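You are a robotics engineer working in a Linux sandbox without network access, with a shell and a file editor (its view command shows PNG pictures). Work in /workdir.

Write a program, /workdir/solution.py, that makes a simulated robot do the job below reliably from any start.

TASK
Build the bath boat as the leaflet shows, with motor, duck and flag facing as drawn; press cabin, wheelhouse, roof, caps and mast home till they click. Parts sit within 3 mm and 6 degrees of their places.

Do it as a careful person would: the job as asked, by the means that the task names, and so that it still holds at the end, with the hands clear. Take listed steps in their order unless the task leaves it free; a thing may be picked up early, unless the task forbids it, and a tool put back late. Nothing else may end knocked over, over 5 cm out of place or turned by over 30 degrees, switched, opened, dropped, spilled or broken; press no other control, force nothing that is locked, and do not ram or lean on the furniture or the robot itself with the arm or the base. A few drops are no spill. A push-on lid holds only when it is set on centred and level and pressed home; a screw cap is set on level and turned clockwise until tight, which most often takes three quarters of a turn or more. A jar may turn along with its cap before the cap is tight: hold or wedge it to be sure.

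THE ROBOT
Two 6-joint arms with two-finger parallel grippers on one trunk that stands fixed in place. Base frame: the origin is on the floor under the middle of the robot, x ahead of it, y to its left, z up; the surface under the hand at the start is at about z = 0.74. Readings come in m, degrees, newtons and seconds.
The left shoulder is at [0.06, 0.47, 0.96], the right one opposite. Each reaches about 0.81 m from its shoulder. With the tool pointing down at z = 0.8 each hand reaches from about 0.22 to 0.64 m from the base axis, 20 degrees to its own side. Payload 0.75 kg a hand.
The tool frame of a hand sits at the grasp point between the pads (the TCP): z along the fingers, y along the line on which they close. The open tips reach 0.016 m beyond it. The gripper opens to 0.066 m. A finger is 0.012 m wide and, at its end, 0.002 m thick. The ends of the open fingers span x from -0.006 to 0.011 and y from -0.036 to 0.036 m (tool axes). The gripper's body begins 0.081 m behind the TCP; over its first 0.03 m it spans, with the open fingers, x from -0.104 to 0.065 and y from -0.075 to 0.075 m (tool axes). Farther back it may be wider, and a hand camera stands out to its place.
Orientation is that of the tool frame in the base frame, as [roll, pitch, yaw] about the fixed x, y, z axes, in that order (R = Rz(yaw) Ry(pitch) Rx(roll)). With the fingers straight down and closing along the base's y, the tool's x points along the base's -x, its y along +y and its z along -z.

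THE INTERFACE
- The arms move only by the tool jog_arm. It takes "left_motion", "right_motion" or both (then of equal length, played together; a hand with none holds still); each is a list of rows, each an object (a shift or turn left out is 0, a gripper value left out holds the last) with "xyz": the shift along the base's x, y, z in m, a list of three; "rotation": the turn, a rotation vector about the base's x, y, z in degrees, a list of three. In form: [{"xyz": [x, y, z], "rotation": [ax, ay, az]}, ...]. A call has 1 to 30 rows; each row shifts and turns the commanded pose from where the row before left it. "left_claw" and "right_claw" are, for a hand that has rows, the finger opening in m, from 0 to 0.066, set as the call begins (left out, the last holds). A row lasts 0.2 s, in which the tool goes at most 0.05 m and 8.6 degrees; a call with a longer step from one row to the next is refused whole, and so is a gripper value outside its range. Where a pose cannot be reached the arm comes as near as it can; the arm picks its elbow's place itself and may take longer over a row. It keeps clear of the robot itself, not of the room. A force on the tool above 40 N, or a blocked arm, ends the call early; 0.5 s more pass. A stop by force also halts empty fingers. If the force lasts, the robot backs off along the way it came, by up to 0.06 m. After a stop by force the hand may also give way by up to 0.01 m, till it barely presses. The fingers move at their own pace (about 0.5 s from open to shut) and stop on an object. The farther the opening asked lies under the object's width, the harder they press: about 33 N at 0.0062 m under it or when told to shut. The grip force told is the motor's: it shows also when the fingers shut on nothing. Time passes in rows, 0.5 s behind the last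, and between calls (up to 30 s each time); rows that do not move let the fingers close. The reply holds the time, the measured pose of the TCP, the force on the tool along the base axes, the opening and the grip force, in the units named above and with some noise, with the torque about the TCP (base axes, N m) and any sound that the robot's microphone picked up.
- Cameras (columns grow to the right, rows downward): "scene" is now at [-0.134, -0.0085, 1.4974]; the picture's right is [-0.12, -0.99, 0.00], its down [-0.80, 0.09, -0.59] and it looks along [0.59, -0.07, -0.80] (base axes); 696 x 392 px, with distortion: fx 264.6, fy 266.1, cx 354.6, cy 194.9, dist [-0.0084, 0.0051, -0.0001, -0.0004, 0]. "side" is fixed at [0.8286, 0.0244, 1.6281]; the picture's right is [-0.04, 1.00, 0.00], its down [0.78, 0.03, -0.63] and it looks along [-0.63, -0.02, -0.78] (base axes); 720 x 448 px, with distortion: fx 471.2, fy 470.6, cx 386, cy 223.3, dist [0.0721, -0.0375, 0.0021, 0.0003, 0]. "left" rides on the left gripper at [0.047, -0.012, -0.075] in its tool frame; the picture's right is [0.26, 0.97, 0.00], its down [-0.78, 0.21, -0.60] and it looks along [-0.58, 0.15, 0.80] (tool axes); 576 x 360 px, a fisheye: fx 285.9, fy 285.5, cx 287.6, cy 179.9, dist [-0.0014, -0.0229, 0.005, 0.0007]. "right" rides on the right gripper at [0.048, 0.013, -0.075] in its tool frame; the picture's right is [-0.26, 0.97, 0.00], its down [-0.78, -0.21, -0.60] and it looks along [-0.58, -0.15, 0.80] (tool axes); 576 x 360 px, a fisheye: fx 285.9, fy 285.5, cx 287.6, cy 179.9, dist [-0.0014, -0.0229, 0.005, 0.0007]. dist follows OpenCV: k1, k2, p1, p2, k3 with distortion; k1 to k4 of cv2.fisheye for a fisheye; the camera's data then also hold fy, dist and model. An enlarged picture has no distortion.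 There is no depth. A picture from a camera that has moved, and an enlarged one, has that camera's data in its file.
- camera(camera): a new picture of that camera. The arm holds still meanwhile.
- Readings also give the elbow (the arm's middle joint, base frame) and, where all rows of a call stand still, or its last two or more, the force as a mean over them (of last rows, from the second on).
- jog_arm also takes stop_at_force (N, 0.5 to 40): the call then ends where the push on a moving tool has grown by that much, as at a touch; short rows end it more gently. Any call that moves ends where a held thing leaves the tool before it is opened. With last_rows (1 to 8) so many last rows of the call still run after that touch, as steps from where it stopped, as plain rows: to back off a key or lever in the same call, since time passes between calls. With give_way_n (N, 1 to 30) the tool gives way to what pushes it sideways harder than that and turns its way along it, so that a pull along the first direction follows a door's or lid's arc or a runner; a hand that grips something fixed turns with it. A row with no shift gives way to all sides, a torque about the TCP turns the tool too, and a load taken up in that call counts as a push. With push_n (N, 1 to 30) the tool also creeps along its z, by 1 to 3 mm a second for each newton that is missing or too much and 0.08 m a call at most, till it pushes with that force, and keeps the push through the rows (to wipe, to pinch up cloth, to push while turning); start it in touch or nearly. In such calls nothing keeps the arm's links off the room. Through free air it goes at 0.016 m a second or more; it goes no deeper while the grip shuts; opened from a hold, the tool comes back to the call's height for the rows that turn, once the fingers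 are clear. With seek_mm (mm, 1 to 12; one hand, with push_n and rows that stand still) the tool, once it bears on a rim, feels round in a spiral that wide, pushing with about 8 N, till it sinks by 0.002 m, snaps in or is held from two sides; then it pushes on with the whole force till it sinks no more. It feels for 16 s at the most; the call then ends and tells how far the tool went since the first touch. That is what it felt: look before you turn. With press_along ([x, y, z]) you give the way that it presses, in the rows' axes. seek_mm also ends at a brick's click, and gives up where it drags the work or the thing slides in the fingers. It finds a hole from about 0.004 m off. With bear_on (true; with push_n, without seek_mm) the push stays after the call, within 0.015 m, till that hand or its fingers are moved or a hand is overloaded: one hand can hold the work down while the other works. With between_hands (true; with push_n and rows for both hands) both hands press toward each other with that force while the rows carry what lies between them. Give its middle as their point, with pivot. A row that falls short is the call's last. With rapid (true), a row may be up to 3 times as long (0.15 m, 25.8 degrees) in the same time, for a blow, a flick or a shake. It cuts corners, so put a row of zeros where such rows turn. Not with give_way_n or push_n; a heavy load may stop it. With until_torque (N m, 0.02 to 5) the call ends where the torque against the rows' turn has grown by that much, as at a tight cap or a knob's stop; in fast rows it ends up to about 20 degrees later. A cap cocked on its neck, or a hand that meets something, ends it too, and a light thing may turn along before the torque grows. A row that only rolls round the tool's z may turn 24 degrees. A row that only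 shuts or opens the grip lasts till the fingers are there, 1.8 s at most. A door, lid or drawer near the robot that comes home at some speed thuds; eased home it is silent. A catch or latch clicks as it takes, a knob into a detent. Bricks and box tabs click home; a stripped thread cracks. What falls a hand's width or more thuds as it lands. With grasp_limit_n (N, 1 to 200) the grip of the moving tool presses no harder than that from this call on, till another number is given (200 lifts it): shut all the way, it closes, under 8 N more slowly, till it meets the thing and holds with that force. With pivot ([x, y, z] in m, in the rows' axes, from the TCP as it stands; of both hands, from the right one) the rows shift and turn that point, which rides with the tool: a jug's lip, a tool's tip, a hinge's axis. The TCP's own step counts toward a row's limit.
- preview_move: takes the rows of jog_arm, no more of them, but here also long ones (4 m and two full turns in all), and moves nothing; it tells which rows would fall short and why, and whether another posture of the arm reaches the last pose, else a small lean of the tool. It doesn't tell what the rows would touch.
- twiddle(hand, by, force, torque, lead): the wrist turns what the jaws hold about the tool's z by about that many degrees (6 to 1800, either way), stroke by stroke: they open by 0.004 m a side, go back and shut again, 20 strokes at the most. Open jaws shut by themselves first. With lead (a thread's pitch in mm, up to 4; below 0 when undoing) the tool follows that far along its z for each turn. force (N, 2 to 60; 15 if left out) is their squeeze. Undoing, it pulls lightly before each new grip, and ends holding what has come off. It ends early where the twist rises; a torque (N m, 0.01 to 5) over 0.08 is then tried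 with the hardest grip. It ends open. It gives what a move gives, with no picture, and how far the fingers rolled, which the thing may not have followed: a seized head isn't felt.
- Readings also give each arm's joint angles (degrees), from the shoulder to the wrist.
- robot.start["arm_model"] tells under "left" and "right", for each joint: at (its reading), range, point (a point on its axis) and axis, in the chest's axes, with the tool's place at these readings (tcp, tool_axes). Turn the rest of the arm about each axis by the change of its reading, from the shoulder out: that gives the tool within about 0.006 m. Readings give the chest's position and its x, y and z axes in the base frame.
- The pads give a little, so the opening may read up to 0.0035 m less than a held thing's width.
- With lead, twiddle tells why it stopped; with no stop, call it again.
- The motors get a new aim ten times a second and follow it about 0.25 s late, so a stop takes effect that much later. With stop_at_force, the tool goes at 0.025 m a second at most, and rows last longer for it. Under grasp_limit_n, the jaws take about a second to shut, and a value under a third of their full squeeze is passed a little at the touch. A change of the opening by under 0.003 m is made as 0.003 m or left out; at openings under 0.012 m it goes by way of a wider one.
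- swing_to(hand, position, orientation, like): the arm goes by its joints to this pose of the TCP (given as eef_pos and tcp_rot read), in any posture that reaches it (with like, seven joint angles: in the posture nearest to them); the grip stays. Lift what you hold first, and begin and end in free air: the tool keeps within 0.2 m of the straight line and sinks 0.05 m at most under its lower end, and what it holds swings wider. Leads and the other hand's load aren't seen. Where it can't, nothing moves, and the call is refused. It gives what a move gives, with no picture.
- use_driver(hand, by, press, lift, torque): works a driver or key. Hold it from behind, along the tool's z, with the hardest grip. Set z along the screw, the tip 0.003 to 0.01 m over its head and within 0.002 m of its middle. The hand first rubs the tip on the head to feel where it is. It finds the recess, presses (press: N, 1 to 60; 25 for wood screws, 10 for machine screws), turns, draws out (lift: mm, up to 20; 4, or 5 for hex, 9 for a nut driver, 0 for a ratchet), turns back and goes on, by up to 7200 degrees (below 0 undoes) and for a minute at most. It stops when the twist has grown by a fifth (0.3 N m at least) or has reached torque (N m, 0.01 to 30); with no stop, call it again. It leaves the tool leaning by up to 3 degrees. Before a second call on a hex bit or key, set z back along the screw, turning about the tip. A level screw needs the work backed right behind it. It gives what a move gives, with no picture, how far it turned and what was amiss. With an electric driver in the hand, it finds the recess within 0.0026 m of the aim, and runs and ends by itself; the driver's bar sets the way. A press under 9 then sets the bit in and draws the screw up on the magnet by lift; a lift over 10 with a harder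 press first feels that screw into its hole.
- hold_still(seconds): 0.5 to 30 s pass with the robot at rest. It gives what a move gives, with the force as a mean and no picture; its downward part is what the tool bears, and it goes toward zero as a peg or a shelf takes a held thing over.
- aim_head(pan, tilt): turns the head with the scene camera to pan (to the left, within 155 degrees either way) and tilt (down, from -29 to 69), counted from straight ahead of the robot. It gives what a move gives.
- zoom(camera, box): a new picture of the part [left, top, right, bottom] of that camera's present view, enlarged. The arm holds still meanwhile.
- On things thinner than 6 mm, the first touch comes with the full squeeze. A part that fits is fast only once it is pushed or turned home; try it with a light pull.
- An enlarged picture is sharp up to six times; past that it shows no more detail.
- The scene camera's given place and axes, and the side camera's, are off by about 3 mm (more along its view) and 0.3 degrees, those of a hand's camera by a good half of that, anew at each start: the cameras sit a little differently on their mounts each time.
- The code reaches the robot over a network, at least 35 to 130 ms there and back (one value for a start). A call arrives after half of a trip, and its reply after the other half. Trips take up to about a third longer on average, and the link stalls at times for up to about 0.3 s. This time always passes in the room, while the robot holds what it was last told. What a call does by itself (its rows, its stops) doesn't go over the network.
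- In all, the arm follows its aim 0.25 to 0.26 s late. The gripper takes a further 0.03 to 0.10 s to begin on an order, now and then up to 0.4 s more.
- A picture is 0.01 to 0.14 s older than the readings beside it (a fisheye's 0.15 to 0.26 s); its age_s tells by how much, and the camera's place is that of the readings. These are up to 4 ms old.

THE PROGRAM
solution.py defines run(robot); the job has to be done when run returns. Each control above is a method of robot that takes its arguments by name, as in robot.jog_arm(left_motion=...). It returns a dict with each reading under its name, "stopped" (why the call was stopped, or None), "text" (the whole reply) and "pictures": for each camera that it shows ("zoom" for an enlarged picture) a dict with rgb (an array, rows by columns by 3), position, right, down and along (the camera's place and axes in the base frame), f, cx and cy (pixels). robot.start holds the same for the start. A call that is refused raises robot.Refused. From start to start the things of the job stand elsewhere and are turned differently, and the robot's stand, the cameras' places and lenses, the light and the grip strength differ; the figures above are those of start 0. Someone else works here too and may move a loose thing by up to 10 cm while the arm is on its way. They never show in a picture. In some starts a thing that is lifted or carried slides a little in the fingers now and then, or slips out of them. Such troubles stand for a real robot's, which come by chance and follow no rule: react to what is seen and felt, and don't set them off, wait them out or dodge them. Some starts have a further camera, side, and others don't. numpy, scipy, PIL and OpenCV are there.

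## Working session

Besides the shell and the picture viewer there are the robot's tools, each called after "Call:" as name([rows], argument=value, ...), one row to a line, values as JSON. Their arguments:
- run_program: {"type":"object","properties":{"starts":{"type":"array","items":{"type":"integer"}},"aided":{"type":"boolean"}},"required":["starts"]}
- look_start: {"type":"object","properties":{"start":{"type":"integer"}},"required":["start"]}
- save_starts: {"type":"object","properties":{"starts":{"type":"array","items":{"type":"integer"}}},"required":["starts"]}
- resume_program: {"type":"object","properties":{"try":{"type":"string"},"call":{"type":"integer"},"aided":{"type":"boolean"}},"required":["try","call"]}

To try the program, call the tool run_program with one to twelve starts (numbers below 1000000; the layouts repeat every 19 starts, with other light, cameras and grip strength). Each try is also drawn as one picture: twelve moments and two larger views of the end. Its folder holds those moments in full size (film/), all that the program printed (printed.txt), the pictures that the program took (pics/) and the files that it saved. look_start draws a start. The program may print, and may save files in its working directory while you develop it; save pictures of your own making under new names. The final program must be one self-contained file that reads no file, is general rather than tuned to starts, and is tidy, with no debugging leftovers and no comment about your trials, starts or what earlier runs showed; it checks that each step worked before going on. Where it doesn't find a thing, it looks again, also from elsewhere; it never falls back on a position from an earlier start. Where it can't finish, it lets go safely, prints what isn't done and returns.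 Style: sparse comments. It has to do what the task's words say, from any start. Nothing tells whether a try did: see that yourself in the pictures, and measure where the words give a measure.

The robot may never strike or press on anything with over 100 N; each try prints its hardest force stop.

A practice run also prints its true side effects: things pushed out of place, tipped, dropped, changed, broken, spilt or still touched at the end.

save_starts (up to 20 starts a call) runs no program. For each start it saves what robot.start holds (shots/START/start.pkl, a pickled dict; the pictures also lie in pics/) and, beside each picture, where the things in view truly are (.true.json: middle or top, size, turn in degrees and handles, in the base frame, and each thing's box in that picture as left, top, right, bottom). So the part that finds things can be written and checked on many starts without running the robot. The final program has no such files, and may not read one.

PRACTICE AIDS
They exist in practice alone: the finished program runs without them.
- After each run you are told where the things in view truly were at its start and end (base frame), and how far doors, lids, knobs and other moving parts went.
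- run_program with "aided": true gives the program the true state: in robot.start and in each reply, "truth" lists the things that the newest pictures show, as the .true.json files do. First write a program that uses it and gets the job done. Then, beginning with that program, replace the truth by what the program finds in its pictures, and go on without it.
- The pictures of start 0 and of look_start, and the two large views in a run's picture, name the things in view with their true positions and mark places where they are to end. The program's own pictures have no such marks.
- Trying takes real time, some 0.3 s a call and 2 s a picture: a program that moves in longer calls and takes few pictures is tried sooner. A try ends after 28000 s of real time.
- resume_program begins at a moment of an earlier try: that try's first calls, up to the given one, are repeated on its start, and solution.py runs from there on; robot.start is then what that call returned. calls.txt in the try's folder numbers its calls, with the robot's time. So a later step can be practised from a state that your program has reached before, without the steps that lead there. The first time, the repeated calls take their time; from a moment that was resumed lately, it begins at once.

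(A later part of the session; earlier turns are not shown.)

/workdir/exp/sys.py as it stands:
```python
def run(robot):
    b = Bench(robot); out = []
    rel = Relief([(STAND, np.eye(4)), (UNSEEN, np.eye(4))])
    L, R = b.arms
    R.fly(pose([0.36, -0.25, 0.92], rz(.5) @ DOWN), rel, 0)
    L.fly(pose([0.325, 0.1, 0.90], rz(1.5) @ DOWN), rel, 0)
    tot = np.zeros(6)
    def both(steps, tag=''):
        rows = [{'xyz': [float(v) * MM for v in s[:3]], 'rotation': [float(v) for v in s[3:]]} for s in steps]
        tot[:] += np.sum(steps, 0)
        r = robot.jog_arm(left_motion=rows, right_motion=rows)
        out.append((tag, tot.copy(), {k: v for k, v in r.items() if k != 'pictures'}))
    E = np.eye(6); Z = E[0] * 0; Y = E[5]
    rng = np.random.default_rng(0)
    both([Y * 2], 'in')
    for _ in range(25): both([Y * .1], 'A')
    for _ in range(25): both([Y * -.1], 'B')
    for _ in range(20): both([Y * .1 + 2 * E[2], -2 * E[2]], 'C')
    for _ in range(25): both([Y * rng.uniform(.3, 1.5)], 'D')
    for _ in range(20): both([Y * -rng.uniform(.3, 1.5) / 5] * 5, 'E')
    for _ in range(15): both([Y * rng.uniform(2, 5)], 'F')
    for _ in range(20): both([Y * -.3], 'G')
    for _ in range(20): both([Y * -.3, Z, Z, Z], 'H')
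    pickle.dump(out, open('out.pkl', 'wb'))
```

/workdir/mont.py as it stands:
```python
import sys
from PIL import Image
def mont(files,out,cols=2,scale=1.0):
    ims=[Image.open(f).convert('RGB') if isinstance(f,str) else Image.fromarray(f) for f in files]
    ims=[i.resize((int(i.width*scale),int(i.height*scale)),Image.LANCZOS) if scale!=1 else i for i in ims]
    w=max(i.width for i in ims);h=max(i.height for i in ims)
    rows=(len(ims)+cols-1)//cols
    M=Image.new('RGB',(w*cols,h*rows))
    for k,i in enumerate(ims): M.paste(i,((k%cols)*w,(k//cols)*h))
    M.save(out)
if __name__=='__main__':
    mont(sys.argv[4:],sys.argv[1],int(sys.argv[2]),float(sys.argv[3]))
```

```bash
cd /workdir; sed -n 1,60p src/p_job.py; sed -n 225,300p src/p_job.py; sed -n 355,490p src/p_job.py
```

```text
# ---------------------------------------------------------------- building

SLANT = 0.2
PECKS = [np.zeros(3)] * 2 + [r * MM * rz(a * DEG)[:, 0] for r, turn in ((0.9, 0), (1.7, 45))
                             for a in np.add((0, 180, 90, 270), turn)]


class Placing:
    """A held part on its way to a pose on the table or, riding with the mate, to a seat."""

    def __init__(self, part, move, seat=None, mate=None):
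        self.part, self.move, self.arm, self.seat, self.mate = part, move, move.arm, seat, mate
        self.entry, self.clear = (seat.entry, seat.clear) if seat else (0.0, 0.0)
        self.local = inv(mate.T) @ move.goal if mate else move.goal
        shape, up = part.shape, self.local[2, :3]
        self.lead = shape.middle + up * ((shape.convex - shape.middle) @ up).min() * (part.kind is not WHEEL)
        self.aside = np.zeros(3)

    @property
    def goal(self):
        return self.mate.T @ self.local if self.mate else self.local

    @property
    def offset(self):
        return apply(self.part.T, self.lead) - apply(self.goal, self.lead)

    @property
    def height(self):
        return self.offset[2]

    @property
    def tilt(self):
        return angle(self.part.T[2, :3], self.goal[2, :3])

    @property
    def point(self):
        return apply(self.part.local, self.lead)

    def aim(self, height):
        """The way down slants inward while there is room, so that shoulder and elbow never have to turn back."""
        slant = SLANT * np.clip(height - self.clear - 0.002, 0, 0.03) * self.arm.outward(self.goal)
        return shifted(self.goal, self.aside + slant + height * EZ) @ inv(self.part.local), self.point


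class Builder(Bench):
    def __init__(self, robot):
        super().__init__(robot)
        self.move = self.hold = self.moored = None
        self.shunned, self.retakes = [], 0

    def nearest_place(self, part, seat):
        return min(self.places(seat), key=lambda T: norm(gap(T, part.T)[3:]))

    def misfit(self, part, seat):
        """Shift and turn from the nearest right place to a part, in the mate's axes."""
        here, goal = (inv(self.the(seat.mate).T) @ T for T in (part.T, self.nearest_place(part, seat)))
        turn = gap(goal, here)[3:]
        if len(part.kind.fits) >= 24:
            self.watch(placing)
            if norm(placing.goal[:3, 3] - placing.move.goal[:3, 3]) > 0.012:
                raise Trouble("the boat has shifted")

    def set_down(self, part, move):
        placing = Placing(part, move)
        self.approach(placing)
        self.lower(placing, 0.0008)
        self.release(placing)

    def insert(self, part, move, seat):
        """Leaves the held part in its seat. One that has clicked is never lifted, for the boat would come along."""
        arm, placing = move.arm, Placing(part, move, seat, self.the(seat.mate))
        arm.clicked = False
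        try:
            self.bring_in(placing)
        except Trouble:
            if not arm.clicked:
                raise
        part.snapped = arm.clicked and move.final
        self.release(placing)

    def bring_in(self, placing):
        """Brings a part into its seat and, unless it is to be taken out again, pushes it home."""
        arm, part, move = placing.arm, placing.part, placing.move
        clicks = placing.seat.clicks and move.final
        if norm(placing.offset) > 0.005:
            self.approach(placing)
            self.engage(placing)
            self.lower(placing, 0.0008 if move.final else 0.003)
            self.dragged(placing)
        if move.final and (clicks or part.kind is DUCK or placing.height > 0.0018) and not arm.clicked:
            part.loosen(doubts(0.5, 0.5, 2, 1))
            self.watch(placing)
            if part.kind in (DUCK, MAST):
                self.face(placing)
            if part.kind is WHEELHOUSE and self.retakes < 2:
                self.mind_duck(placing)
            if norm(placing.offset[:2]) < 0.0025 and placing.tilt < 7 * DEG:
                self.push_home(placing, clicks)
            elif clicks or placing.height > 0.005:
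                self.withdraw(placing, "is not square in its seat")
        if placing.height > (0.003 if clicks else 0.008 if part.kind is WHEEL else 0.006) and not arm.clicked:
            self.withdraw(placing, "does not go in")
        if part.kind is ROOF and arm.clicked:
            self.straighten_deck(placing)

    def face(self, placing):
        """Turns a part in its round seat until it points the right way."""
        for _ in range(3):
            turn = heading(inv(placing.part.T) @ placing.goal)
            if abs(turn) < 2 * DEG:
                return
            placing.arm.steer(placing.part.T @ pose(R=rz(turn)) @ inv(placing.part.local), placing.point, touching=True)
            self.jostled(placing.mate, 1.5)
            self.watch(placing)

    def straighten_deck(self, placing):
        """The deck can turn a little about its posts; the roof, once it is fast, is a handle to turn it back."""
        arm, deck = placing.arm, self.the(DECK)
        for _ in range(2):
            self.inspect(arm, placing.part, placing.mate)
            turn = self.misfit(deck, DECK_SEAT)[5]
            if abs(turn) < DEG:
                return
            back = about([-25, 0, 0], rz(-turn))
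            arm.steer(deck.T @ back @ inv(deck.T) @ arm.tool.T, placing.point, 0.004, True, (0.35, 0.7, 0.3))
            deck.local = deck.local @ back
            self.jostled(placing.mate, 1.0)

    def slide(self, placing):
        """Moves a part across to the middle of its seat."""
        arm, across = placing.arm, placing.mate.T[:3, 1]
        arm.reach(shifted(arm.tool.T, -across * (across @ placing.offset)), placing.move.pinch, (0.35, 0.7, 0.7), 3)
        self.release(placing)

    def lower(self, placing, enough):
        """Goes down step by step, the harder the more it sticks, until the part is low enough or sinks no more."""
        arm, stalls, deeper = placing.arm, 0, 0.0
        while placing.height > enough and not (placing.seat and arm.clicked):
            before = placing.height
            height = before - 0.012 if before > 0.016 else 0.003 if before > 0.006 else enough - 0.0008
            self.sink(placing, height - deeper)
            deeper = np.clip(deeper + 0.7 * (placing.height - height), 0, 0.007) if placing.seat else 0.0
            if before - placing.height < 0.001:
                stalls += 1
                if placing.height < 0.003 or stalls == (3 if placing.seat else 2):
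                    return
                if placing.seat and not self.the(DUCK).built:
                    arm.shake(placing.point, 0.002)

    def jostled(self, mate, mm):
        self.hull.loosen(doubts(mm, 0, 0, 0.6 * mm))
        for deck in self.things:
            if deck.kind is DECK and deck.built:
                deck.loosen(doubts(0.5, 0, 0, 1.5 if mate.kind in (DECK, WHEELHOUSE) else 0.7))

    def dragged(self, placing):
        """The boat is light, so it follows a part that is in its seat."""
        offset = placing.offset * [1, 1, 0]
        self.hull.local = shifted(self.hull.local, offset)
        self.jostled(placing.mate, 1 + 0.6 * norm(offset) / MM)
        placing.aside = np.zeros(3)

    def push_home(self, placing, clicks):
        """Pushes harder step by step until the part has clicked or, if it has no click, is down."""
        arm = placing.arm
        for force in (10, 16, 21, 26, 30, 32, 34, 34) if clicks else (8, 12, 16, 20, 24):
            if arm.clicked or (placing.height < 0.001 and not clicks):
                break
            arm.press(force)
        arm.press(3)
        self.dragged(placing)

    def release(self, placing):
        arm, part, move = placing.arm, placing.part, placing.move
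        arm.grip(move.opening)
        arm.held = self.hold = None
        if placing.seat:
            spin = heading(inv(placing.goal) @ part.T) * part.kind.rolls
            rise = max(0.5, 0.7 * placing.height / MM)
            play = 2.0 if part.kind is WHEEL else 0.6
            part.reset(placing.goal @ pose(R=rz(spin)), doubts(play, rise, 1 + rise, 2.5), placing.mate)
        else:
            part.hand_over(None)
            part.loosen(doubts(1.5, 1 + abs(placing.height) / MM, 5, 3))
            self.rest(part)
        move.grasp = inv(part.T) @ arm.tool.T
        way = self.way_in(part, move, self.relief(part))
        start = arm.tool.T
        arm.steer(shifted(start, way * 0.008), move.pinch, 0.004, slack=(0.5, 1.5, 1.5))
        arm.steer(shifted(start, way * 0.03), move.pinch, slack=(0.5, 1.5, 1.5))
        clear = self.over(arm, arm.tool.T, self.relief(), WIDE, 0.0)
        if clear[2, 3] > arm.tool.T[2, 3] + 0.006:
            arm.steer(clear, pace=0.015, slack=(1, 1.5, 1.5))
        arm.grip(WIDE)
        self.inspect(arm, part, placing.mate)

    def let_go(self):
        """Sets the held part down on a free spot, much as it hangs in the hand."""
        move = copy.copy(self.hold)
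        arm, part = move.arm, move.arm.held
        down = -part.T[2, :3]
        if angle(levelled(part.kind, down), down) < 20 * DEG:
            down = levelled(part.kind, down)
        relief = self.relief()
        spots = free_spots([arm], relief, self.inside, min(part.shape.radius, 0.05))
        goals = np.array([part.T] + [resting(part.shape, down, a * DEG, spot) for spot in spots for a in range(0, 360, 30)])
        hands = goals @ inv(part.local)
        short = np.maximum(0.002 - relief.clearance(placed(hands, arm.points(move.opening)), 3)[0], 0)
        cost = posture_cost(arm.tool, hands) + 400 * short
        cost[0] = 100
        best = cost.argmin()
        move.goal, move.grasp = shifted(goals[best], max(0.0, short[best] - 0.002) * EZ), inv(part.local)
        self.set_down(part, move)

    def recover(self):
        """After trouble: a stopped hand goes up a little, and a part that has left the fingers counts as lost."""
        for arm in self.arms:
            with contextlib.suppress(Trouble):
                if arm.stopped and not arm.parked:
                    self.uneasy = True
                    self.shunned += [self.move] if self.move else []
                    arm.follow([arm.tool.q])
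                    arm.follow(arm.column(arm.tool.T, arm.tool.T[2, 3] + 0.02, 0, arm.tool.q), 0.006)
            if arm.held:
                with contextlib.suppress(Trouble):
                    arm.grip(0)
                if arm.width < max(self.hold.width - 0.006, 0.0012):
                    self.lose(arm.held)
                    arm.held.placed = False
                    arm.held = self.hold = None

    def tow(self, relief):
        """Slides the boat nearer by its mast socket or its stern. Tells whether there is a way to."""
        goals, gains = slides(self.hull.T, relief)
        self.move = move = goals and plan(self.arms, TOWED_HULL, self.hull.T, goals, self.relief(self.hull),
                                               goal_costs=-30 * gains, shunned=self.shunned)
        if move and self.pick(self.hull, move):
            start, way = move.arm.tool.T, (move.goal - self.hull.T)[:3, 3] * [1, 1, 0]
            with contextlib.suppress(Trouble):
                for share in np.linspace(0, 1, int(norm(way) / 0.02) + 2)[1:]:
                    move.arm.steer(shifted(start, share * way + 0.001 * EZ), move.pinch, slack=(1, 0.5, 1))
            self.release(Placing(self.hull, move))
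        return bool(move)

    def berth(self):
        """Brings the hull to where both arms can work on it; it is lifted only while it is empty."""
        for _ in range(8):
            try:
                self.locate(self.hull)
                load = [t for t in self.things if t.rides_on(self.hull)]
                relief = self.relief(self.hull, *load)
                parts = [(t.kind, t.T if t.placed else self.hull.T) for t in self.things]
                poses, costs, stay = berths(self.arms, self.hull.T, parts, relief, self.inside)
                if stay[0] and not self.hold:
                    break
                self.move = move = not load and plan(self.arms, HULL, self.hull.T, poses[~stay], relief,
                                                     goal_costs=costs[~stay], hold=self.hold, shunned=self.shunned)
                if move and (self.hold or self.pick(self.hull, move)):
                    self.lift(move.arm, 0.02)
                    self.set_down(self.hull, move)
                    break
                if self.hold:
                    self.let_go()
                elif not move and not self.tow(relief):
                    break
            except Trouble:
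                self.recover()
        self.moored = self.hull.middle

    def sits(self, part, seat, play=0.0):
```

View /workdir/t.png

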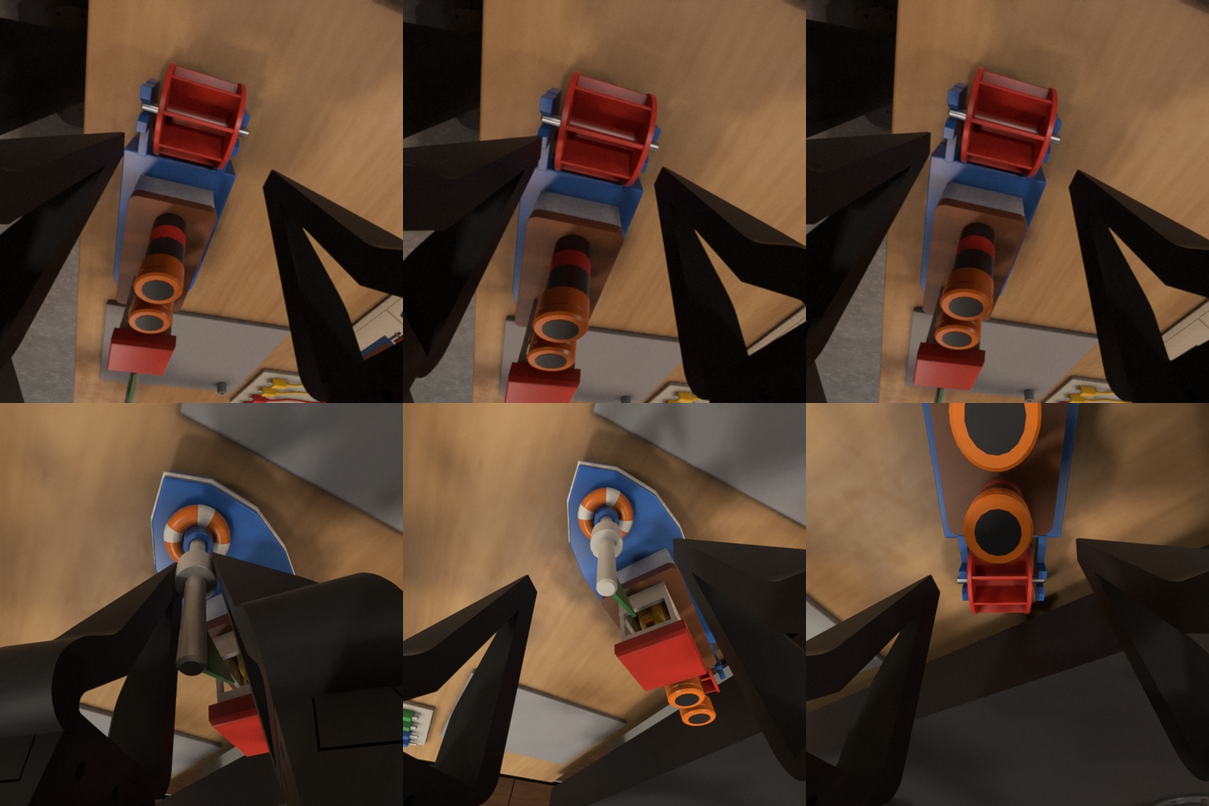

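```bash
cd /workdir; export OMP_NUM_THREADS=1 OPENBLAS_NUM_THREADS=1; ls runs/055_start143/pics/*.png | sed 's/.*\///' | sort -n | tail -12 | tr '\n' ' '; echo; tail -3 runs/055_start143/calls.txt;  tail -3 runs/055_start148/calls.txt; python3 wheel3.py 055_start143 334,-10,-87 1144 1153 1158 1163 1167 1180; cp t.png t143.png; python3 wheel3.py 055_start148 324,4,-29 1029; cp t.png t148.png
```

```text
1107_zoom.png 1111_zoom.png 1115_zoom.png 1129_zoom.png 1132_zoom.png 1135_zoom.png 1144_zoom.png 1153_zoom.png 1158_zoom.png 1163_zoom.png 1167_zoom.png 1180_zoom.png 
1117 1999.8 s zoom
1118 2002.2 s jog_arm
1119 2006.1 s jog_arm
967 1603.6 s zoom
968 1605.9 s jog_arm
969 1611.7 s jog_arm
1144 hull e0.22 n300 wheel e0.09 n187 [ 0.6  2.1 -0.2] axle [1.7 0.7]
1153 hull e0.39 n300 wheel e0.18 n221 [ 3.4  2.5 -0.8] axle [0.3 0.6]
1158 hull e0.18 n300 wheel e0.53 n300 [-0.2  2.6 -0.4] axle [-0.3  0.3]
1163 hull e0.41 n300 wheel e0.63 n300 [-0.2  2.6  0.1] axle [-0.1  0. ]
1167 hull e0.36 n300 wheel e0.63 n300 [-0.2  2.7  0.1] axle [-0.1 -0.2]
1180 hull e0.39 n300 wheel e0.61 n300 [0.2 2.6 0.4] axle [0.2 0.1]
1029 hull e0.51 n300 wheel e0.48 n300 [-0.4  1.6  0.7] axle [ 0.5 -0.3]
```

View /workdir/t143.png

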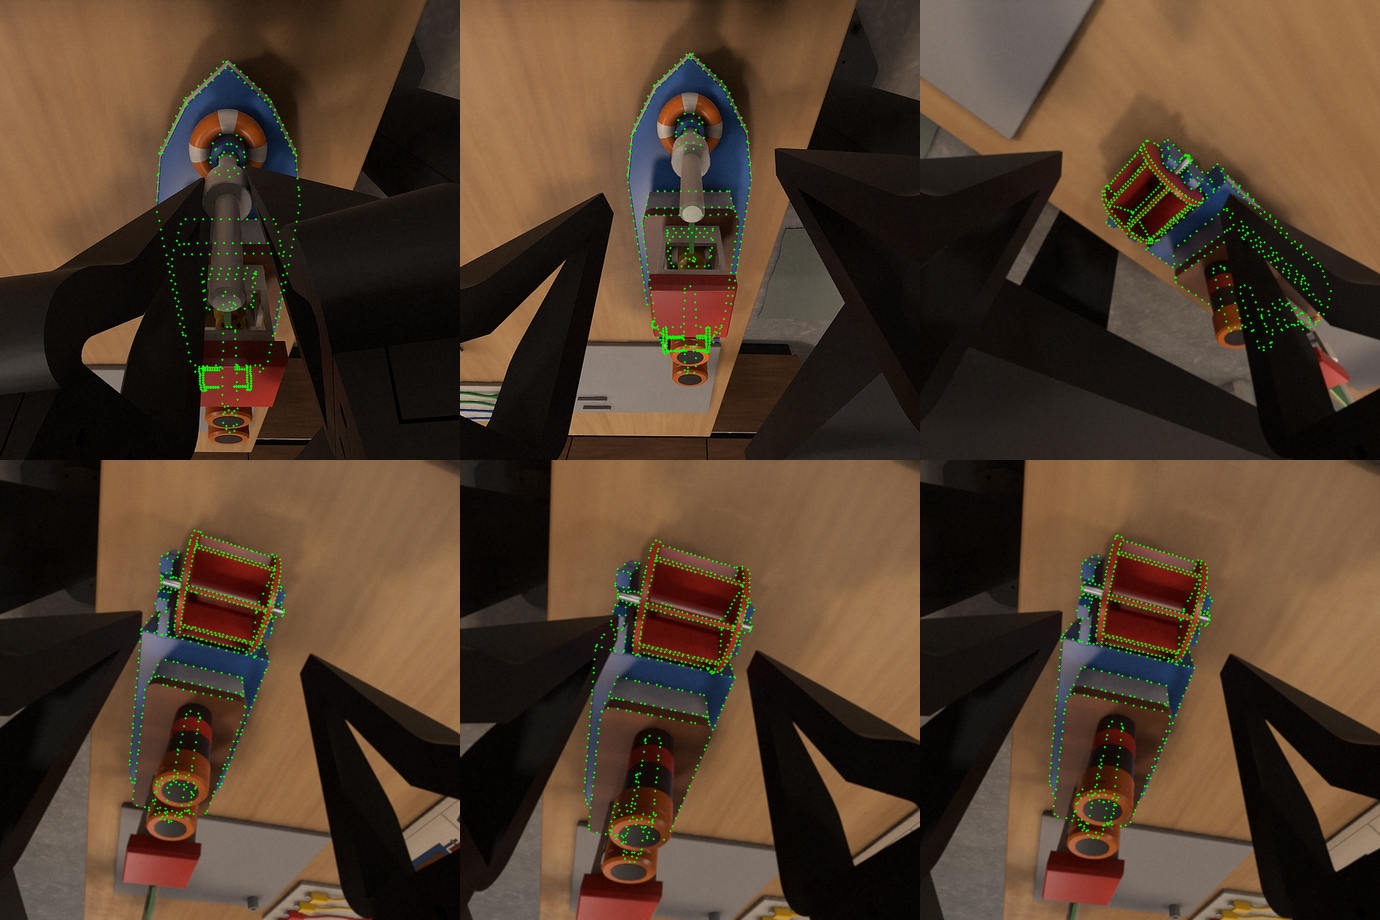

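```bash
cd /workdir; sed -n 1,330p src/o_eyes.py
```

```text
# ---------------------------------------------------------------- keeping track of the things

SEARCH_ORDER = (HULL, DECK, WHEEL, CABIN, ROOF, MOTOR, CAP, CAP, RING, DUCK, MAST, WHEELHOUSE, FUNNEL, FUNNEL, BALLAST)


def model_doubt(sight, size):
    """How far a fit may be off for the shapes being a little wrong: most along the line of sight."""
    along, shape = np.outer(unit(sight), unit(sight)), 0.12 * MM / size
    shift = (0.1 * MM + 0.001 * norm(sight)) ** 2 * np.eye(3) + (norm(sight) * (0.002 + shape)) ** 2 * along
    return block_diag(shift, (0.1 * DEG + shape) ** 2 * np.eye(3))


def in_line(view, body, others):
    """Those of the others that may hide part of a body."""
    eye = view.T[:3, 3]
    sight, size = middle(*body) - eye, body[0].radius
    hiding = []
    for shape, T in others:
        other = middle(shape, T) - eye
        cones = sum(math.asin(min(1, r / norm(v))) for r, v in ((size, sight), (shape.radius, other)))
        if shape in FINGERS.values() or (angle(sight, other) < cones and norm(other) - shape.radius < norm(sight) + size):
            hiding.append((shape, T))
    return hiding


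def visible_share(view, bodies, hiding):
    uv, z = view.project(apply(bodies[0][1], surface(bodies[0][0], 6)))
    inside = float((view.holds(uv) & (z > 0.02)).mean())
    if inside < 0.03:
        return 0.0
    alone, amid = (len(Drawing(view, bodies + others, len(bodies), 40).inside(9999)[0]) for others in ([], hiding))
    return inside * amid / max(alone, 1)


def support(body, views, standing, share=0.6):
    """How well a body suits the pictures that would show such a share of it; each comes with the fingers in it."""
    merits = []
    for view, fingers in views:
        others = in_line(view, body, standing + fingers)
        if (not fingers or norm(middle(*body) - view.T[:3, 3]) < 0.4) and visible_share(view, [body], others) > share:
            guess = best_shift(view.reduced(1.5), [body], others, 12)[1][0][1]
            fit = Fit(view, [body], doubts(6, 3, 5, 8), others, 6, guess)
            merits.append(fit.edges + PAINT_WEIGHT * min(fit.paint, 0.5) - 0.4)
            view.cache.clear()
    return (sum(merits) - 0.12) / (len(merits) + 1)


def convincing(fit):
    return fit.length >= 30 and fit.edges > 0.3 and (fit.score > 0.36 or fit.edges > 0.35)


def refuted(fit):
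    return fit.length >= 30 and fit.edges < (0.24 if fit.paint < -0.8 else 0.15)


class Bench:
    """The two arms and the things on the table, as far as the cameras have shown them."""

    def __init__(self, robot):
        self.robot, self.belief = robot, Belief()
        self.arms = [Arm(robot, self.belief, name) for name in ("left", "right")]
        self.things = [Thing(self.belief, kind) for kind in SEARCH_ORDER]
        self.hull, self.furniture, self.boards = self.things[0], [(STAND, np.eye(4))], []
        self.caution, self.given_up, self.uneasy, self.side_of_view = 20, [], False, 0.0

    def the(self, kind):
        return next(t for t in self.things if t.kind is kind)

    def places(self, seat):
        return [self.the(seat.mate).T @ seat.local @ fit for fit in seat.kind.fits]

    @property
    def fixtures(self):
        return self.furniture + [board.body for board in self.boards]

    def bodies(self, *without):
        held = [arm.held for arm in self.arms]
        return self.fixtures + [t.body for t in self.things if t.placed and t not in without and t not in held]

    def relief(self, *without):
        return Relief(self.bodies(*without))

    def group(self, thing):
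        """A thing and all that is built firmly onto it; the deck has play on its posts."""
        firm = [t for t in self.things if t.parent is thing and t.built and t.kind is not DECK]
        return [thing] + [member for t in firm for member in self.group(t)]

    def inside(self, P):
        return self.between_boards.find_simplex(P[..., :2]) >= 0

    def park(self, arm):
        if not arm.parked:
            goal = pose([0.25, 0.46 * arm.side, 1.08], DOWN)
            arm.fly(goal, self.relief() if self.boards else Relief([(STAND, np.eye(4)), (UNSEEN, np.eye(4))]), self.caution)
            arm.parked = True

    def fly(self, arm, goal, descent=0.0):
        self.park(self.arms[arm is self.arms[0]])
        arm.fly(goal, self.relief(), self.caution, descent)

    def overview(self, pan=0):
        """A sharp picture of the table from the head, with the arms out of the way."""
        for arm in self.arms:
            self.park(arm)
        self.robot.aim_head(pan=pan, tilt=52)
        whole = View(self.robot.camera(camera="scene")["pictures"]["scene"])
        uv = whole.project(np.array(list(itertools.product((0.18, 0.72), (-0.62, 0.62), (0.74, 0.8)))))[0]
        tile = whole.size // 6
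        low, high = np.maximum(uv.min(0), 0), np.minimum(uv.max(0), whole.size) - tile
        xs, ys = (np.linspace(a, b, math.ceil((b - a) / (n - 3)) + 1).astype(int) for a, b, n in zip(low, high, tile))
        boxes = [[int(v) for v in (x, y, x + tile[0], y + tile[1])] for y in ys for x in xs]
        return View(stitched([self.robot.zoom(camera="scene", box=box)["pictures"]["zoom"] for box in boxes]))

    def survey(self):
        for pan in (0, 12, -12):
            view = self.overview(pan)
            self.search(view, self.hull, region(0.17, 0.56, -0.62, 0.62))
            fits = [find(view, kind, self.bodies(), region(0.17, 0.5, *sorted((0.1 * side, 0.55 * side))), 3)
                    for kind, side in zip(BOARDS, (1, -1))]
            if all(found and found[0].edges > 0.2 for found in fits):
                break
        else:
            raise Trouble("the parts boards are not in sight")
        for kind, (fit, *_) in zip(BOARDS, fits):
            self.boards.append(Thing(self.belief, kind))
            self.boards[-1].reset(pose([*fit.T[:2, 3], TABLE], rz(heading(fit.T))), doubts(4, 0.1, 0.02, 1))
        self.centre = np.mean([board.T[:3, 3] for board in self.boards], 0)
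        self.between_boards = Delaunay(np.vstack([apply(board.T, board.shape.convex)[:, :2] for board in self.boards]))
        for kind, offset in ((LEAFLET, (0.3, 0, 0)), (TRAY, (0.29, 0.4, 0)), (TRAY, (0.29, -0.4, 0))):
            T = fit_near(view, kind, self.centre + offset, self.bodies()).T
            self.furniture.append((kind.shape, pose([*T[:2, 3], TABLE], rz(heading(T)))))
        for thing in self.things:
            if not thing.known:
                self.search(view, thing, self.near_boards(0.0))
        self.tour(view, 0.03)

    def near_boards(self, more):
        x, y, _ = self.centre
        return region(max(0.17, x - 0.14 - more), x + 0.21 + more, y - 0.53 - more, y + 0.53 + more)

    def sought(self, thing):
        """What to look for, which is a thing with all that it carries, and the other things that stand about."""
        kind, load = thing.kind, [t for t in self.things if t.rides_on(thing)]
        if load:
            kind = Kind(kind.name, merged([(t.shape, inv(thing.T) @ t.T) for t in [thing, *load]]), kind.paint, kind.grips)
        return kind, [t.body for t in self.things if t.known and t is not thing and t not in load]

    def search(self, view, thing, allowed):
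        kind, standing = self.sought(thing)
        fingers = [finger.body for arm in self.arms for finger in arm.fingers]
        for fit in find(view, kind, self.fixtures + standing + fingers, allowed, wrong=thing.wrong)[:1]:
            if fit.score > 0.4 and fit.edges > 0.25:
                self.put_at(thing, fit.T)

    def weigh(self, views, thing, allowed):
        """Puts a thing where several pictures agree best that it is."""
        kind, standing = self.sought(thing)
        poses = []
        for view, fingers in views:
            poses += [fit.T for fit in find(view, kind, self.fixtures + standing + fingers, allowed)[:3] if fit.edges > 0.25]
            view.cache.clear()
        if thing.known:
            poses = [thing.T] + [T for T in poses if norm(middle(thing.shape, T) - thing.middle) > 0.015]
        supports = [support((kind.shape, T), views, standing + self.furniture[:1])
                    - 0.08 * mistakes(kind.shape, T, thing.wrong) for T in poses]
        if poses and max(supports) > (max(supports[0] + 0.03, -0.02) if thing.known else -0.08):
            self.put_at(thing, poses[np.argmax(supports)])

    def put_at(self, thing, T, bearer=None):
        if thing is self.hull:
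            thing.reset(pose([*T[:2, 3], TABLE], rz(heading(T))), doubts(5, 3, 0.5, 3))
        else:
            thing.reset(T, doubts(5, 4, 6, 6), bearer)
        thing.known = thing.placed = True
        thing.rested = thing.sure = False
        thing.facing = thing.conviction = 0.0
        self.rest(thing)

    def lose(self, thing):
        if not thing.sure:
            thing.wrong.append(thing.middle)
        thing.hand_over(None)
        thing.known = False

    def rest(self, thing):
        """Takes in that a loose thing touches the ground and does not sink into it."""
        if thing.parent:
            return
        margin = 0.001
        if self.boards:
            H = min(self.boards, key=lambda board: norm(board.middle - thing.middle)).relative_to(thing)[:2]
            margin += math.sqrt(np.diag(H @ self.belief.P @ H.T).max())
        if not thing.rested:
            self.settle(thing, margin)
        points = apply(thing.T, thing.shape.convex)
        sunk = (ground(points, self.fixtures, -2 * margin) - points[:, 2]).max()
        if sunk > 0.0012:
            thing.loosen(doubts(0.3, 0.5, 1, 0) * (sunk / MM) ** 2)
            self.belief.observe(thing.relative_to(None)[2:3], np.array([sunk]), [0.3 * MM])
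            thing.loosen(doubts(0, max(0.0, sunk / MM - 3), 0, 0))

    def settle(self, thing, margin):
        """A thing lies flat where it can; else its lowest point is on the ground. Boards' edges are known within margin."""
        T, H, P = thing.T, thing.relative_to(None), self.belief.P
        points = apply(T, thing.shape.convex)
        heights = np.array([ground(points, self.fixtures, grown) for grown in (-margin, margin)])
        flat = levelled(thing.kind, -T[2, :3])
        upright = abs(flat[2]) > 0.5
        axes = np.array([unit(np.cross(T[:3, 2], EZ))] if thing.kind.rolls and not upright else [EX, EY])
        turn = axes @ rotvec(align(T[:3, :3] @ flat, -EZ))
        wobble = math.sqrt(np.diag(axes @ H[3:] @ P @ H[3:].T @ axes.T).max())
        even = np.ptp(heights) == 0 or thing is self.hull
        lies_flat = norm(turn) < 15 * DEG if even else norm(turn) < 2.5 * DEG and wobble < 1.2 * DEG
        if lies_flat and (upright or thing.kind not in (DUCK, MAST)):
            height = TABLE if thing is self.hull else heights.max()
            rise = height + ((thing.shape.convex - thing.shape.middle) @ flat).max() - thing.middle[2]
            rows, residual = np.vstack([H[2], axes @ H[3:]]), np.r_[rise, turn]
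            spread = np.array([0.25 * MM] + [0.1 * DEG + 0.1 * MM / thing.shape.radius] * len(axes))
        elif even or (wobble < 2 * DEG and norm(turn) > 4 * DEG):
            k = points[:, 2].argmin()
            if np.ptp(heights[:, k]) > 0 and points[k, 2] > TABLE + 0.004:
                return
            rows = (lever(points[k] - thing.middle) @ H)[2:3]
            residual, spread = heights[:1, k] - points[k, 2], np.array([0.5 * MM + wobble * thing.shape.radius / 2])
        else:
            return
        if np.all(residual ** 2 < 12 * (np.diag(rows @ P @ rows.T) + 4 * spread ** 2)):
            self.belief.observe(rows, residual, spread)
            thing.rested = len(rows) > 1 or wobble < DEG

    def track(self, view, camera, group, hiding, beat=0.0):
        """Fits a rigid group to a hand's picture and, if that convinces, takes it into the belief."""
        rough = None
        while True:
            view.T, bodies = camera.T, [t.body for t in group]
            others = in_line(view, bodies[0], [t.body for t in hiding])
            centre = middle(*bodies[0])
            H = lever(centre) @ (group[0].jacobian() - camera.jacobian())
            doubt = H @ self.belief.P @ H.T + model_doubt(centre - view.T[:3, 3], bodies[0][0].radius)
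            outline = Drawing(view, bodies + others, len(bodies), 60).outline(60)
            if len(outline.P) < 12:
                return rough
            J = sensitivity(view, *outline.locate(view), centre)
            reach, guess = 6 if rough else 2.5 * math.sqrt(np.percentile(((J @ doubt) * J).sum(1), 80)), None
            if reach > 16:
                small = view.reduced(min(reach / 16, 8))
                guess = best_shift(small, bodies, others, 18)[1][0][1]
                reach = min(reach, 4 * view.f / small.f + 6)
            fit = Fit(view, bodies, doubt, others, max(reach, 6), guess)
            fit.taken = convincing(fit) and fit.edges > beat and fit.change @ fit.prior @ fit.change < 60
            if not fit.taken:
                return rough or fit
            final = rough or (guess is None and norm(fit.change[:3]) < 2 * MM and norm(fit.change[3:]) < 2 * DEG)
            self.belief.absorb(H, doubt, fit, final)
            if final:
                return fit
            rough = fit

    def hiding(self, arm, group):
        elsewhere = [other.held for other in self.arms if other is not arm]
        return arm.fingers + [t for t in self.things if t.known and t not in group + elsewhere]

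    def look(self, arm, *focus):
        """Takes a picture with a hand's camera and follows up the things in it. Returns those that were recognised."""
        self.view = view = arm.photo()
        eye, seen = view.T[:3, 3], []
        if not arm.held and arm.width > 0.06 and self.caution:
            self.track(view, arm.camera, arm.fingers, [])
        near = [t for t in self.things if t.known and norm(t.middle - eye) < 0.3 + t.shape.radius
                and (t in focus or not t.parent or (t.kind is DECK and t.built))]
        for thing in sorted(near, key=lambda t: (t.parent is not None, t in focus and t is not self.hull,
                                                 -t.shape.radius / norm(t.middle - eye))):
            if thing.known and self.follow_up(view, arm, thing, thing in focus):
                seen.append(thing)
                self.rest(thing)
        for board in self.boards if seen and self.caution else ():
            if norm(board.middle - eye) < 0.35:
                self.track(view, arm.camera, [board], self.hiding(arm, []))
        for thing in seen:
            self.rest(thing)
        return seen

    def follow_up(self, view, arm, thing, wanted):
        """Brings a thing's pose up to date; one that is plainly not there counts as lost."""
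        view.T, group = arm.camera.T, self.group(thing)
        hiding = self.hiding(arm, group)
        share = visible_share(view, [t.body for t in group], in_line(view, thing.body, [t.body for t in hiding]))
        fit = share > (0.04 if wanted or thing is self.hull else 0.5) and self.track(view, arm.camera, group, hiding)
        if not fit:
            return False
        plain = share > (0.25 if wanted or thing is self.hull else 0.75)
        plain |= thing is self.hull and fit.length >= 150 and fit.edges < 0.1
        if not fit.taken and (wanted or (plain and (refuted(fit) or convincing(fit)))):
            fit = self.find_again(view, arm, thing, fit) or fit
        thing.doubted = plain and not fit.taken and refuted(fit)
        if thing.doubted and not thing.built and thing is not arm.held:
            self.lose(thing)
        if fit.taken and share > 0.7 and not thing.built:
            if not thing.sure or (wanted and not (thing is arm.held and thing.kind is MAST)):
                self.check_twins(view, arm, thing, fit.others)
            if thing.kind is DUCK:
                self.check_facing(view, arm, thing, fit.others)
        return fit.taken

    def find_again(self, view, arm, thing, first):
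        """Looks more widely round the place where a thing was expected."""
        group, held = self.group(thing), thing is arm.held
        hiding, beat = self.hiding(arm, group), 0.0 if convincing(first) else first.edges + 0.08
        if thing is self.hull:
            strays = [] if held else [doubts(6, 0.3, 0.3, 3), doubts(20, 0.3, 0.3, 10)]
        elif held:
            strays = [np.diag(np.square([4 * MM, MM, 4 * MM, 4 * DEG, 14 * DEG, 4 * DEG]))]
        else:
            strays = [doubts(1.5, 0.5, 0.5, 3) if thing.built else doubts(4, 3, 5, 8)]
        for doubt in strays:
            before = self.belief.P.copy()
            thing.loosen(doubt)
            fit = self.track(view, arm.camera, group, hiding, beat)
            if fit and fit.taken:
                thing.rested = False
                return fit
            self.belief.P = before
        if thing is self.hull or thing.built:
            return None
        view.T, others = arm.camera.T, [t.body for t in hiding]
        if held:
            fit = fit_in_hand(view, thing.body, arm.tool.T, first.others)
            if convincing(fit) and fit.edges > first.edges + 0.12:
```

```bash
cd /workdir; cat src/l_belief.py; sed -n 60,175p src/p_job.py; sed -n 538,545p src/p_job.py
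```

```text
# ---------------------------------------------------------------- what is believed to be where

JOINT_DOUBT = np.diag(np.square(np.array([1, 1.2, 1.5, 2.5, 2.5, 2.5]) * DEG))


def lever(p):
    """Takes a motion (shift of the origin, turn) to the same motion told at the point p."""
    M = np.eye(6)
    M[:3, 3:] = -skew(p)
    return M


class Belief:
    """A Kalman filter over the errors of all frames: the arms' joints, the cameras and the things."""

    def __init__(self):
        self.frames, self.P = [], np.zeros((0, 0))

    def add(self, frame, doubt):
        self.frames.append(frame)
        self.P = block_diag(self.P, doubt)
        return slice(len(self.P) - 6, len(self.P))

    def shift(self, x):
        for frame in self.frames:
            frame.correct(x[frame.slot])

    def observe(self, H, residual, spread):
        gain = self.P @ H.T @ np.linalg.inv(H @ self.P @ H.T + np.diag(np.square(spread)))
        self.shift(gain @ residual)
        self.narrow(gain @ H @ self.P)

    def absorb(self, H, doubt, fit, final=True):
        gain = self.P @ H.T @ np.linalg.inv(doubt)
        self.shift(gain @ fit.change)
        if final:
            self.narrow(gain @ (doubt - np.linalg.inv(fit.information + np.linalg.inv(doubt))) @ gain.T)

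    def narrow(self, gained):
        self.P -= (gained + gained.T) / 2


class Frame:
    """A pose within its parent, whose error is a shift of its pivot and a turn about that, in the parent's axes."""

    def __init__(self, belief, local, doubt, parent=None, pivot=(0, 0, 0)):
        self.belief, self.local, self.parent, self.pivot = belief, local, parent, np.array(pivot, float)
        self.slot = belief.add(self, doubt)

    @property
    def T(self):
        return self.parent.T @ self.local if self.parent else self.local

    def own_jacobian(self):
        R = self.parent.T[:3, :3] if self.parent else np.eye(3)
        return lever(-apply(self.T, self.pivot)) @ block_diag(R, R)

    def jacobian(self):
        J = self.parent.jacobian() if self.parent else np.zeros((6, len(self.belief.P)))
        J[:, self.slot] = self.own_jacobian()
        return J

    def correct(self, error):
        p = apply(self.local, self.pivot)
        self.local = pose(p + error[:3], rot(error[3:])) @ pose(-p) @ self.local

    def relative_to(self, other):
        return lever(apply(self.T, self.pivot)) @ (self.jacobian() - (other.jacobian() if other else 0))

    def loosen(self, doubt):
        self.belief.P[self.slot, self.slot] += doubt

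    def reset(self, T, doubt, parent=None):
        self.parent, self.local = parent, inv(parent.T) @ T if parent else T
        P = self.belief.P
        P[self.slot], P[:, self.slot] = 0, 0
        self.loosen(doubt)

    def hand_over(self, parent):
        T, J = self.T, self.jacobian() - (parent.jacobian() if parent else 0)
        self.parent, self.local = parent, inv(parent.T) @ T if parent else T
        A = np.eye(len(self.belief.P))
        A[self.slot] = np.linalg.solve(self.own_jacobian(), J)
        self.belief.P = A @ self.belief.P @ A.T


class Tool(Frame):
    """A hand's true pose: the joint readings plus an offset each, on a base that stands a little off."""

    def __init__(self, belief, kin):
        self.kin, self.q, self.offsets = kin, np.zeros(6), np.zeros(6)
        base = Frame(belief, np.eye(4), doubts(2, 2, 0.5, 1), pivot=kin.shoulder)
        super().__init__(belief, np.eye(4), JOINT_DOUBT, base)

    def read(self, q):
        self.loosen(np.eye(6) * (0.035 * DEG) ** 2 * norm(q - self.q) / (30 * DEG))
        self.q = q
        self.local = self.kin.forward(q + self.offsets)

    def own_jacobian(self):
        _, axes, points = self.kin.chain(self.q + self.offsets)
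        axes, points = axes @ self.parent.T[:3, :3].T, apply(self.parent.T, points)
        return np.vstack([np.cross(points, axes).T, axes.T])

    def correct(self, error):
        self.offsets = self.offsets + error
        self.local = self.kin.forward(self.q + self.offsets)

    def at(self, q):
        return self.parent.T @ self.kin.forward(q + self.offsets)

    def joints_for(self, T):
        return self.kin.solve(inv(self.parent.T) @ T) - self.offsets


class Thing(Frame):
    """known: it is where it is believed to be. placed: it has been seen at all. sure: no twin pose is likelier.

    conviction: how much better a twin pose has to look to undo the last choice between them."""

    def __init__(self, belief, kind):
        super().__init__(belief, np.eye(4), np.eye(6), pivot=kind.shape.middle)
        self.kind, self.shape, self.name = kind, kind.shape, kind.name
        self.known = self.placed = self.sure = self.doubted = self.rested = self.built = self.snapped = False
        self.wrong, self.facing, self.conviction, self.missed = [], 0.0, 0.0, False

    def rides_on(self, other):
        return self.parent is other or (isinstance(self.parent, Thing) and self.parent.rides_on(other))

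    def loosen(self, doubt):
        axis = self.local[:3, 2] * (self.kind.folds == 24)
        keep = block_diag(np.eye(3), np.eye(3) - np.outer(axis, axis))
        super().loosen(keep @ doubt @ keep)

    @property
    def body(self):
        return self.shape, self.T

    @property
    def middle(self):
        return middle(self.shape, self.T)
        if len(part.kind.fits) >= 24:
            turn = rotvec(align(goal[:3, 2], here[:3, 2]))
        return np.r_[middle(part.shape, here) - middle(part.shape, goal), turn]

    def stops(self, part, seat, relief, effort):
        """Poses to set a part down in on its way; as a last resort it is let go just over the table."""
        kind, now, all_ways = part.kind, levelled(part.kind, -part.T[2, :3]), effort > 1
        upside_down = kind in (BALLAST, FUNNEL, RING) and part.T[2, 2] < -0.3
        downs = [] if kind is MAST else [EZ if upside_down else kind.rests[0]]
        if abs(now[2]) < 0.5 and kind is not RING:
            downs.append(now)
        if all_ways:
            downs += [levelled(kind, down) for down in kind.rests[1:]]
        spots = free_spots(self.arms, relief, self.inside, min(kind.shape.radius, 0.05), 2 if all_ways else 4)
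        stops = [resting(kind.shape, down, a * DEG, spot + 0.003 * (effort == 3) * EZ)
                 for spot in spots for a in range(0, 360, 30) for down in downs]
        if kind is MAST:
            stops += [self.the(seat.mate).T @ seat.local @ pose(R=rz(a * DEG)) for a in range(15, 360, 15)]
        return stops

    def next_move(self, part, seat):
        relief, stays, best = self.relief(part), self.sits(part, seat, seat.play), None
        goals = [self.nearest_place(part, seat)] if stays and seat.play else self.places(seat)
        for effort in range(1 if stays else 3 if self.hold else 4):
            relief.care = 0.5 if effort == 3 else 1.0
            stops = self.stops(part, seat, relief, effort) if effort else ()
            best = plan(self.arms, part.kind, part.T, goals, relief, stops, seat.entry, True, 0.0, self.hold, self.shunned)
            if best and (effort or best.cost < EXTRA_MOVE + 0.5):
                break
        return best

    def way_in(self, part, move, relief):
        """The direction from which the open fingers can reach a grasp."""
        T = part.T @ move.grasp
        ways = [unit(EZ - T[:3, 1] * T[2, 1]), -T[:3, 2]]
        play = (move.opening - move.width) / 2

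        def bumps(way):
            poses = np.array([shifted(T, way * d) for d in (0.006, 0.014, 0.024, 0.036)])
            room = room_cost(relief, move.arm.side, poses, np.full(4, move.width), np.full(4, play))
            return np.isinf(room).sum() + sum(not Grasps.clear(part.kind, inv(part.T) @ P, move.width, play) for P in poses)

        return min(ways, key=bumps)

    def standoff(self, part, move, way):
        """How far back from a grasp the fingertips are still clear of the part."""
        up = (part.T @ move.grasp)[:3, :3].T @ way
        P = apply(inv(move.grasp), surface(part.shape, 2.5)) - [PINCH, 0, 0.016]
        beside = (np.abs(np.abs(P[:, 1]) - move.width / 2) < 0.003) & (np.abs(P @ np.cross(up, EY)) < 0.012)
        return np.clip((P[beside] @ up).max(initial=0) + 0.001, 0.014, 0.04)

    def over(self, arm, T, relief, width, least):
        """The pose raised until the hand, opened so wide, is clear of all things."""
        clearance = relief.clearance(placed(T[None], arm.points(width)), 8)[0][0]
        return shifted(T, EZ * max(least, 0.012 - clearance))

    def check(self, arm, thing):
        """Looks at a thing; one that was never recognised from close by is searched for once more."""
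        seen = thing in self.look(arm, thing)
        if not (seen or thing.sure or thing.parent or thing.wrong):
            self.lose(thing)
        if not thing.known:
            raise Trouble(f"the {thing.name} is not where it was")

    def revisit(self, thing):
        """Looks at a thing afresh from close by."""
        arm = self.come_round(thing.middle, 0.18)
        if not arm:
            return self.lose(thing)
        thing.loosen(doubts(2, 2, 4, 4))
        thing.sure = thing.rested = False
        self.check(arm, thing)

    def pick(self, part, move):
        """Takes hold of a part, unless it turns out to lie otherwise than planned for."""
        arm, planned = move.arm, part.T
        way = self.way_in(part, move, self.relief(part))
        near = self.standoff(part, move, way)

        def grasp(back):
            return shifted(part.T @ move.grasp, back * (way + 0.0014 / near * arm.outward(part.T)))

        def as_planned():
            self.check(arm, part)
            return norm(middle(part.shape, planned) - part.middle) < 0.005 and norm(gap(planned, part.T)[3:]) < 8 * DEG

        self.fly(arm, self.over(arm, grasp(near + 0.021), self.relief(), WIDE, 0.005), 0.015)
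        if arm.width < WIDE - 0.002:
            arm.grip(WIDE)
        if not part.parent and part is not self.hull:
            part.loosen(doubts(1, 2, 3, 3))
            part.rested = False
        if not as_planned():
            return False
        planned = part.T
        arm.steer(grasp(near + 0.018), move.pinch)
        arm.grip(move.opening)
        arm.steer(grasp(near + 0.008), move.pinch)
        if not as_planned():
            return False
        arm.reach(grasp(near), move.pinch, (0.6, 2, 1.2), 3)
        for back in np.linspace(near, 0.005, math.ceil(near / 0.015) + 1)[1:]:
            if not arm.landed:
                arm.steer(grasp(back), move.pinch, 0.005)
        if not arm.landed:
            arm.steer(grasp(0.0), move.pinch, 0.003, slack=(0.5, 0.35, 1.2))
        if not arm.landed:
            arm.reach(grasp(0.0), move.pinch, (0.8, 0.6, 1.5), 2)
        if arm.miss(grasp(0.0), move.pinch, arm.tool.q)[0][2] > -0.0035:
            arm.grip(0)
        if not -0.0045 < arm.width - move.width < 0.002:
            self.shunned.append(move)
            arm.grip(move.opening)
            arm.steer(shifted(arm.tool.T, way * 0.035))
            part.loosen(doubts(3, 1, 5, 10))
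            self.uneasy = part.missed = True
                reason = str(trouble)
                self.recover()
            if part.built or (part.snapped and not self.hold):
                part.built = True
                return
        raise Trouble(f"the {seat.kind.name} is not in place ({reason})")

    def mind_wheel(self):
```

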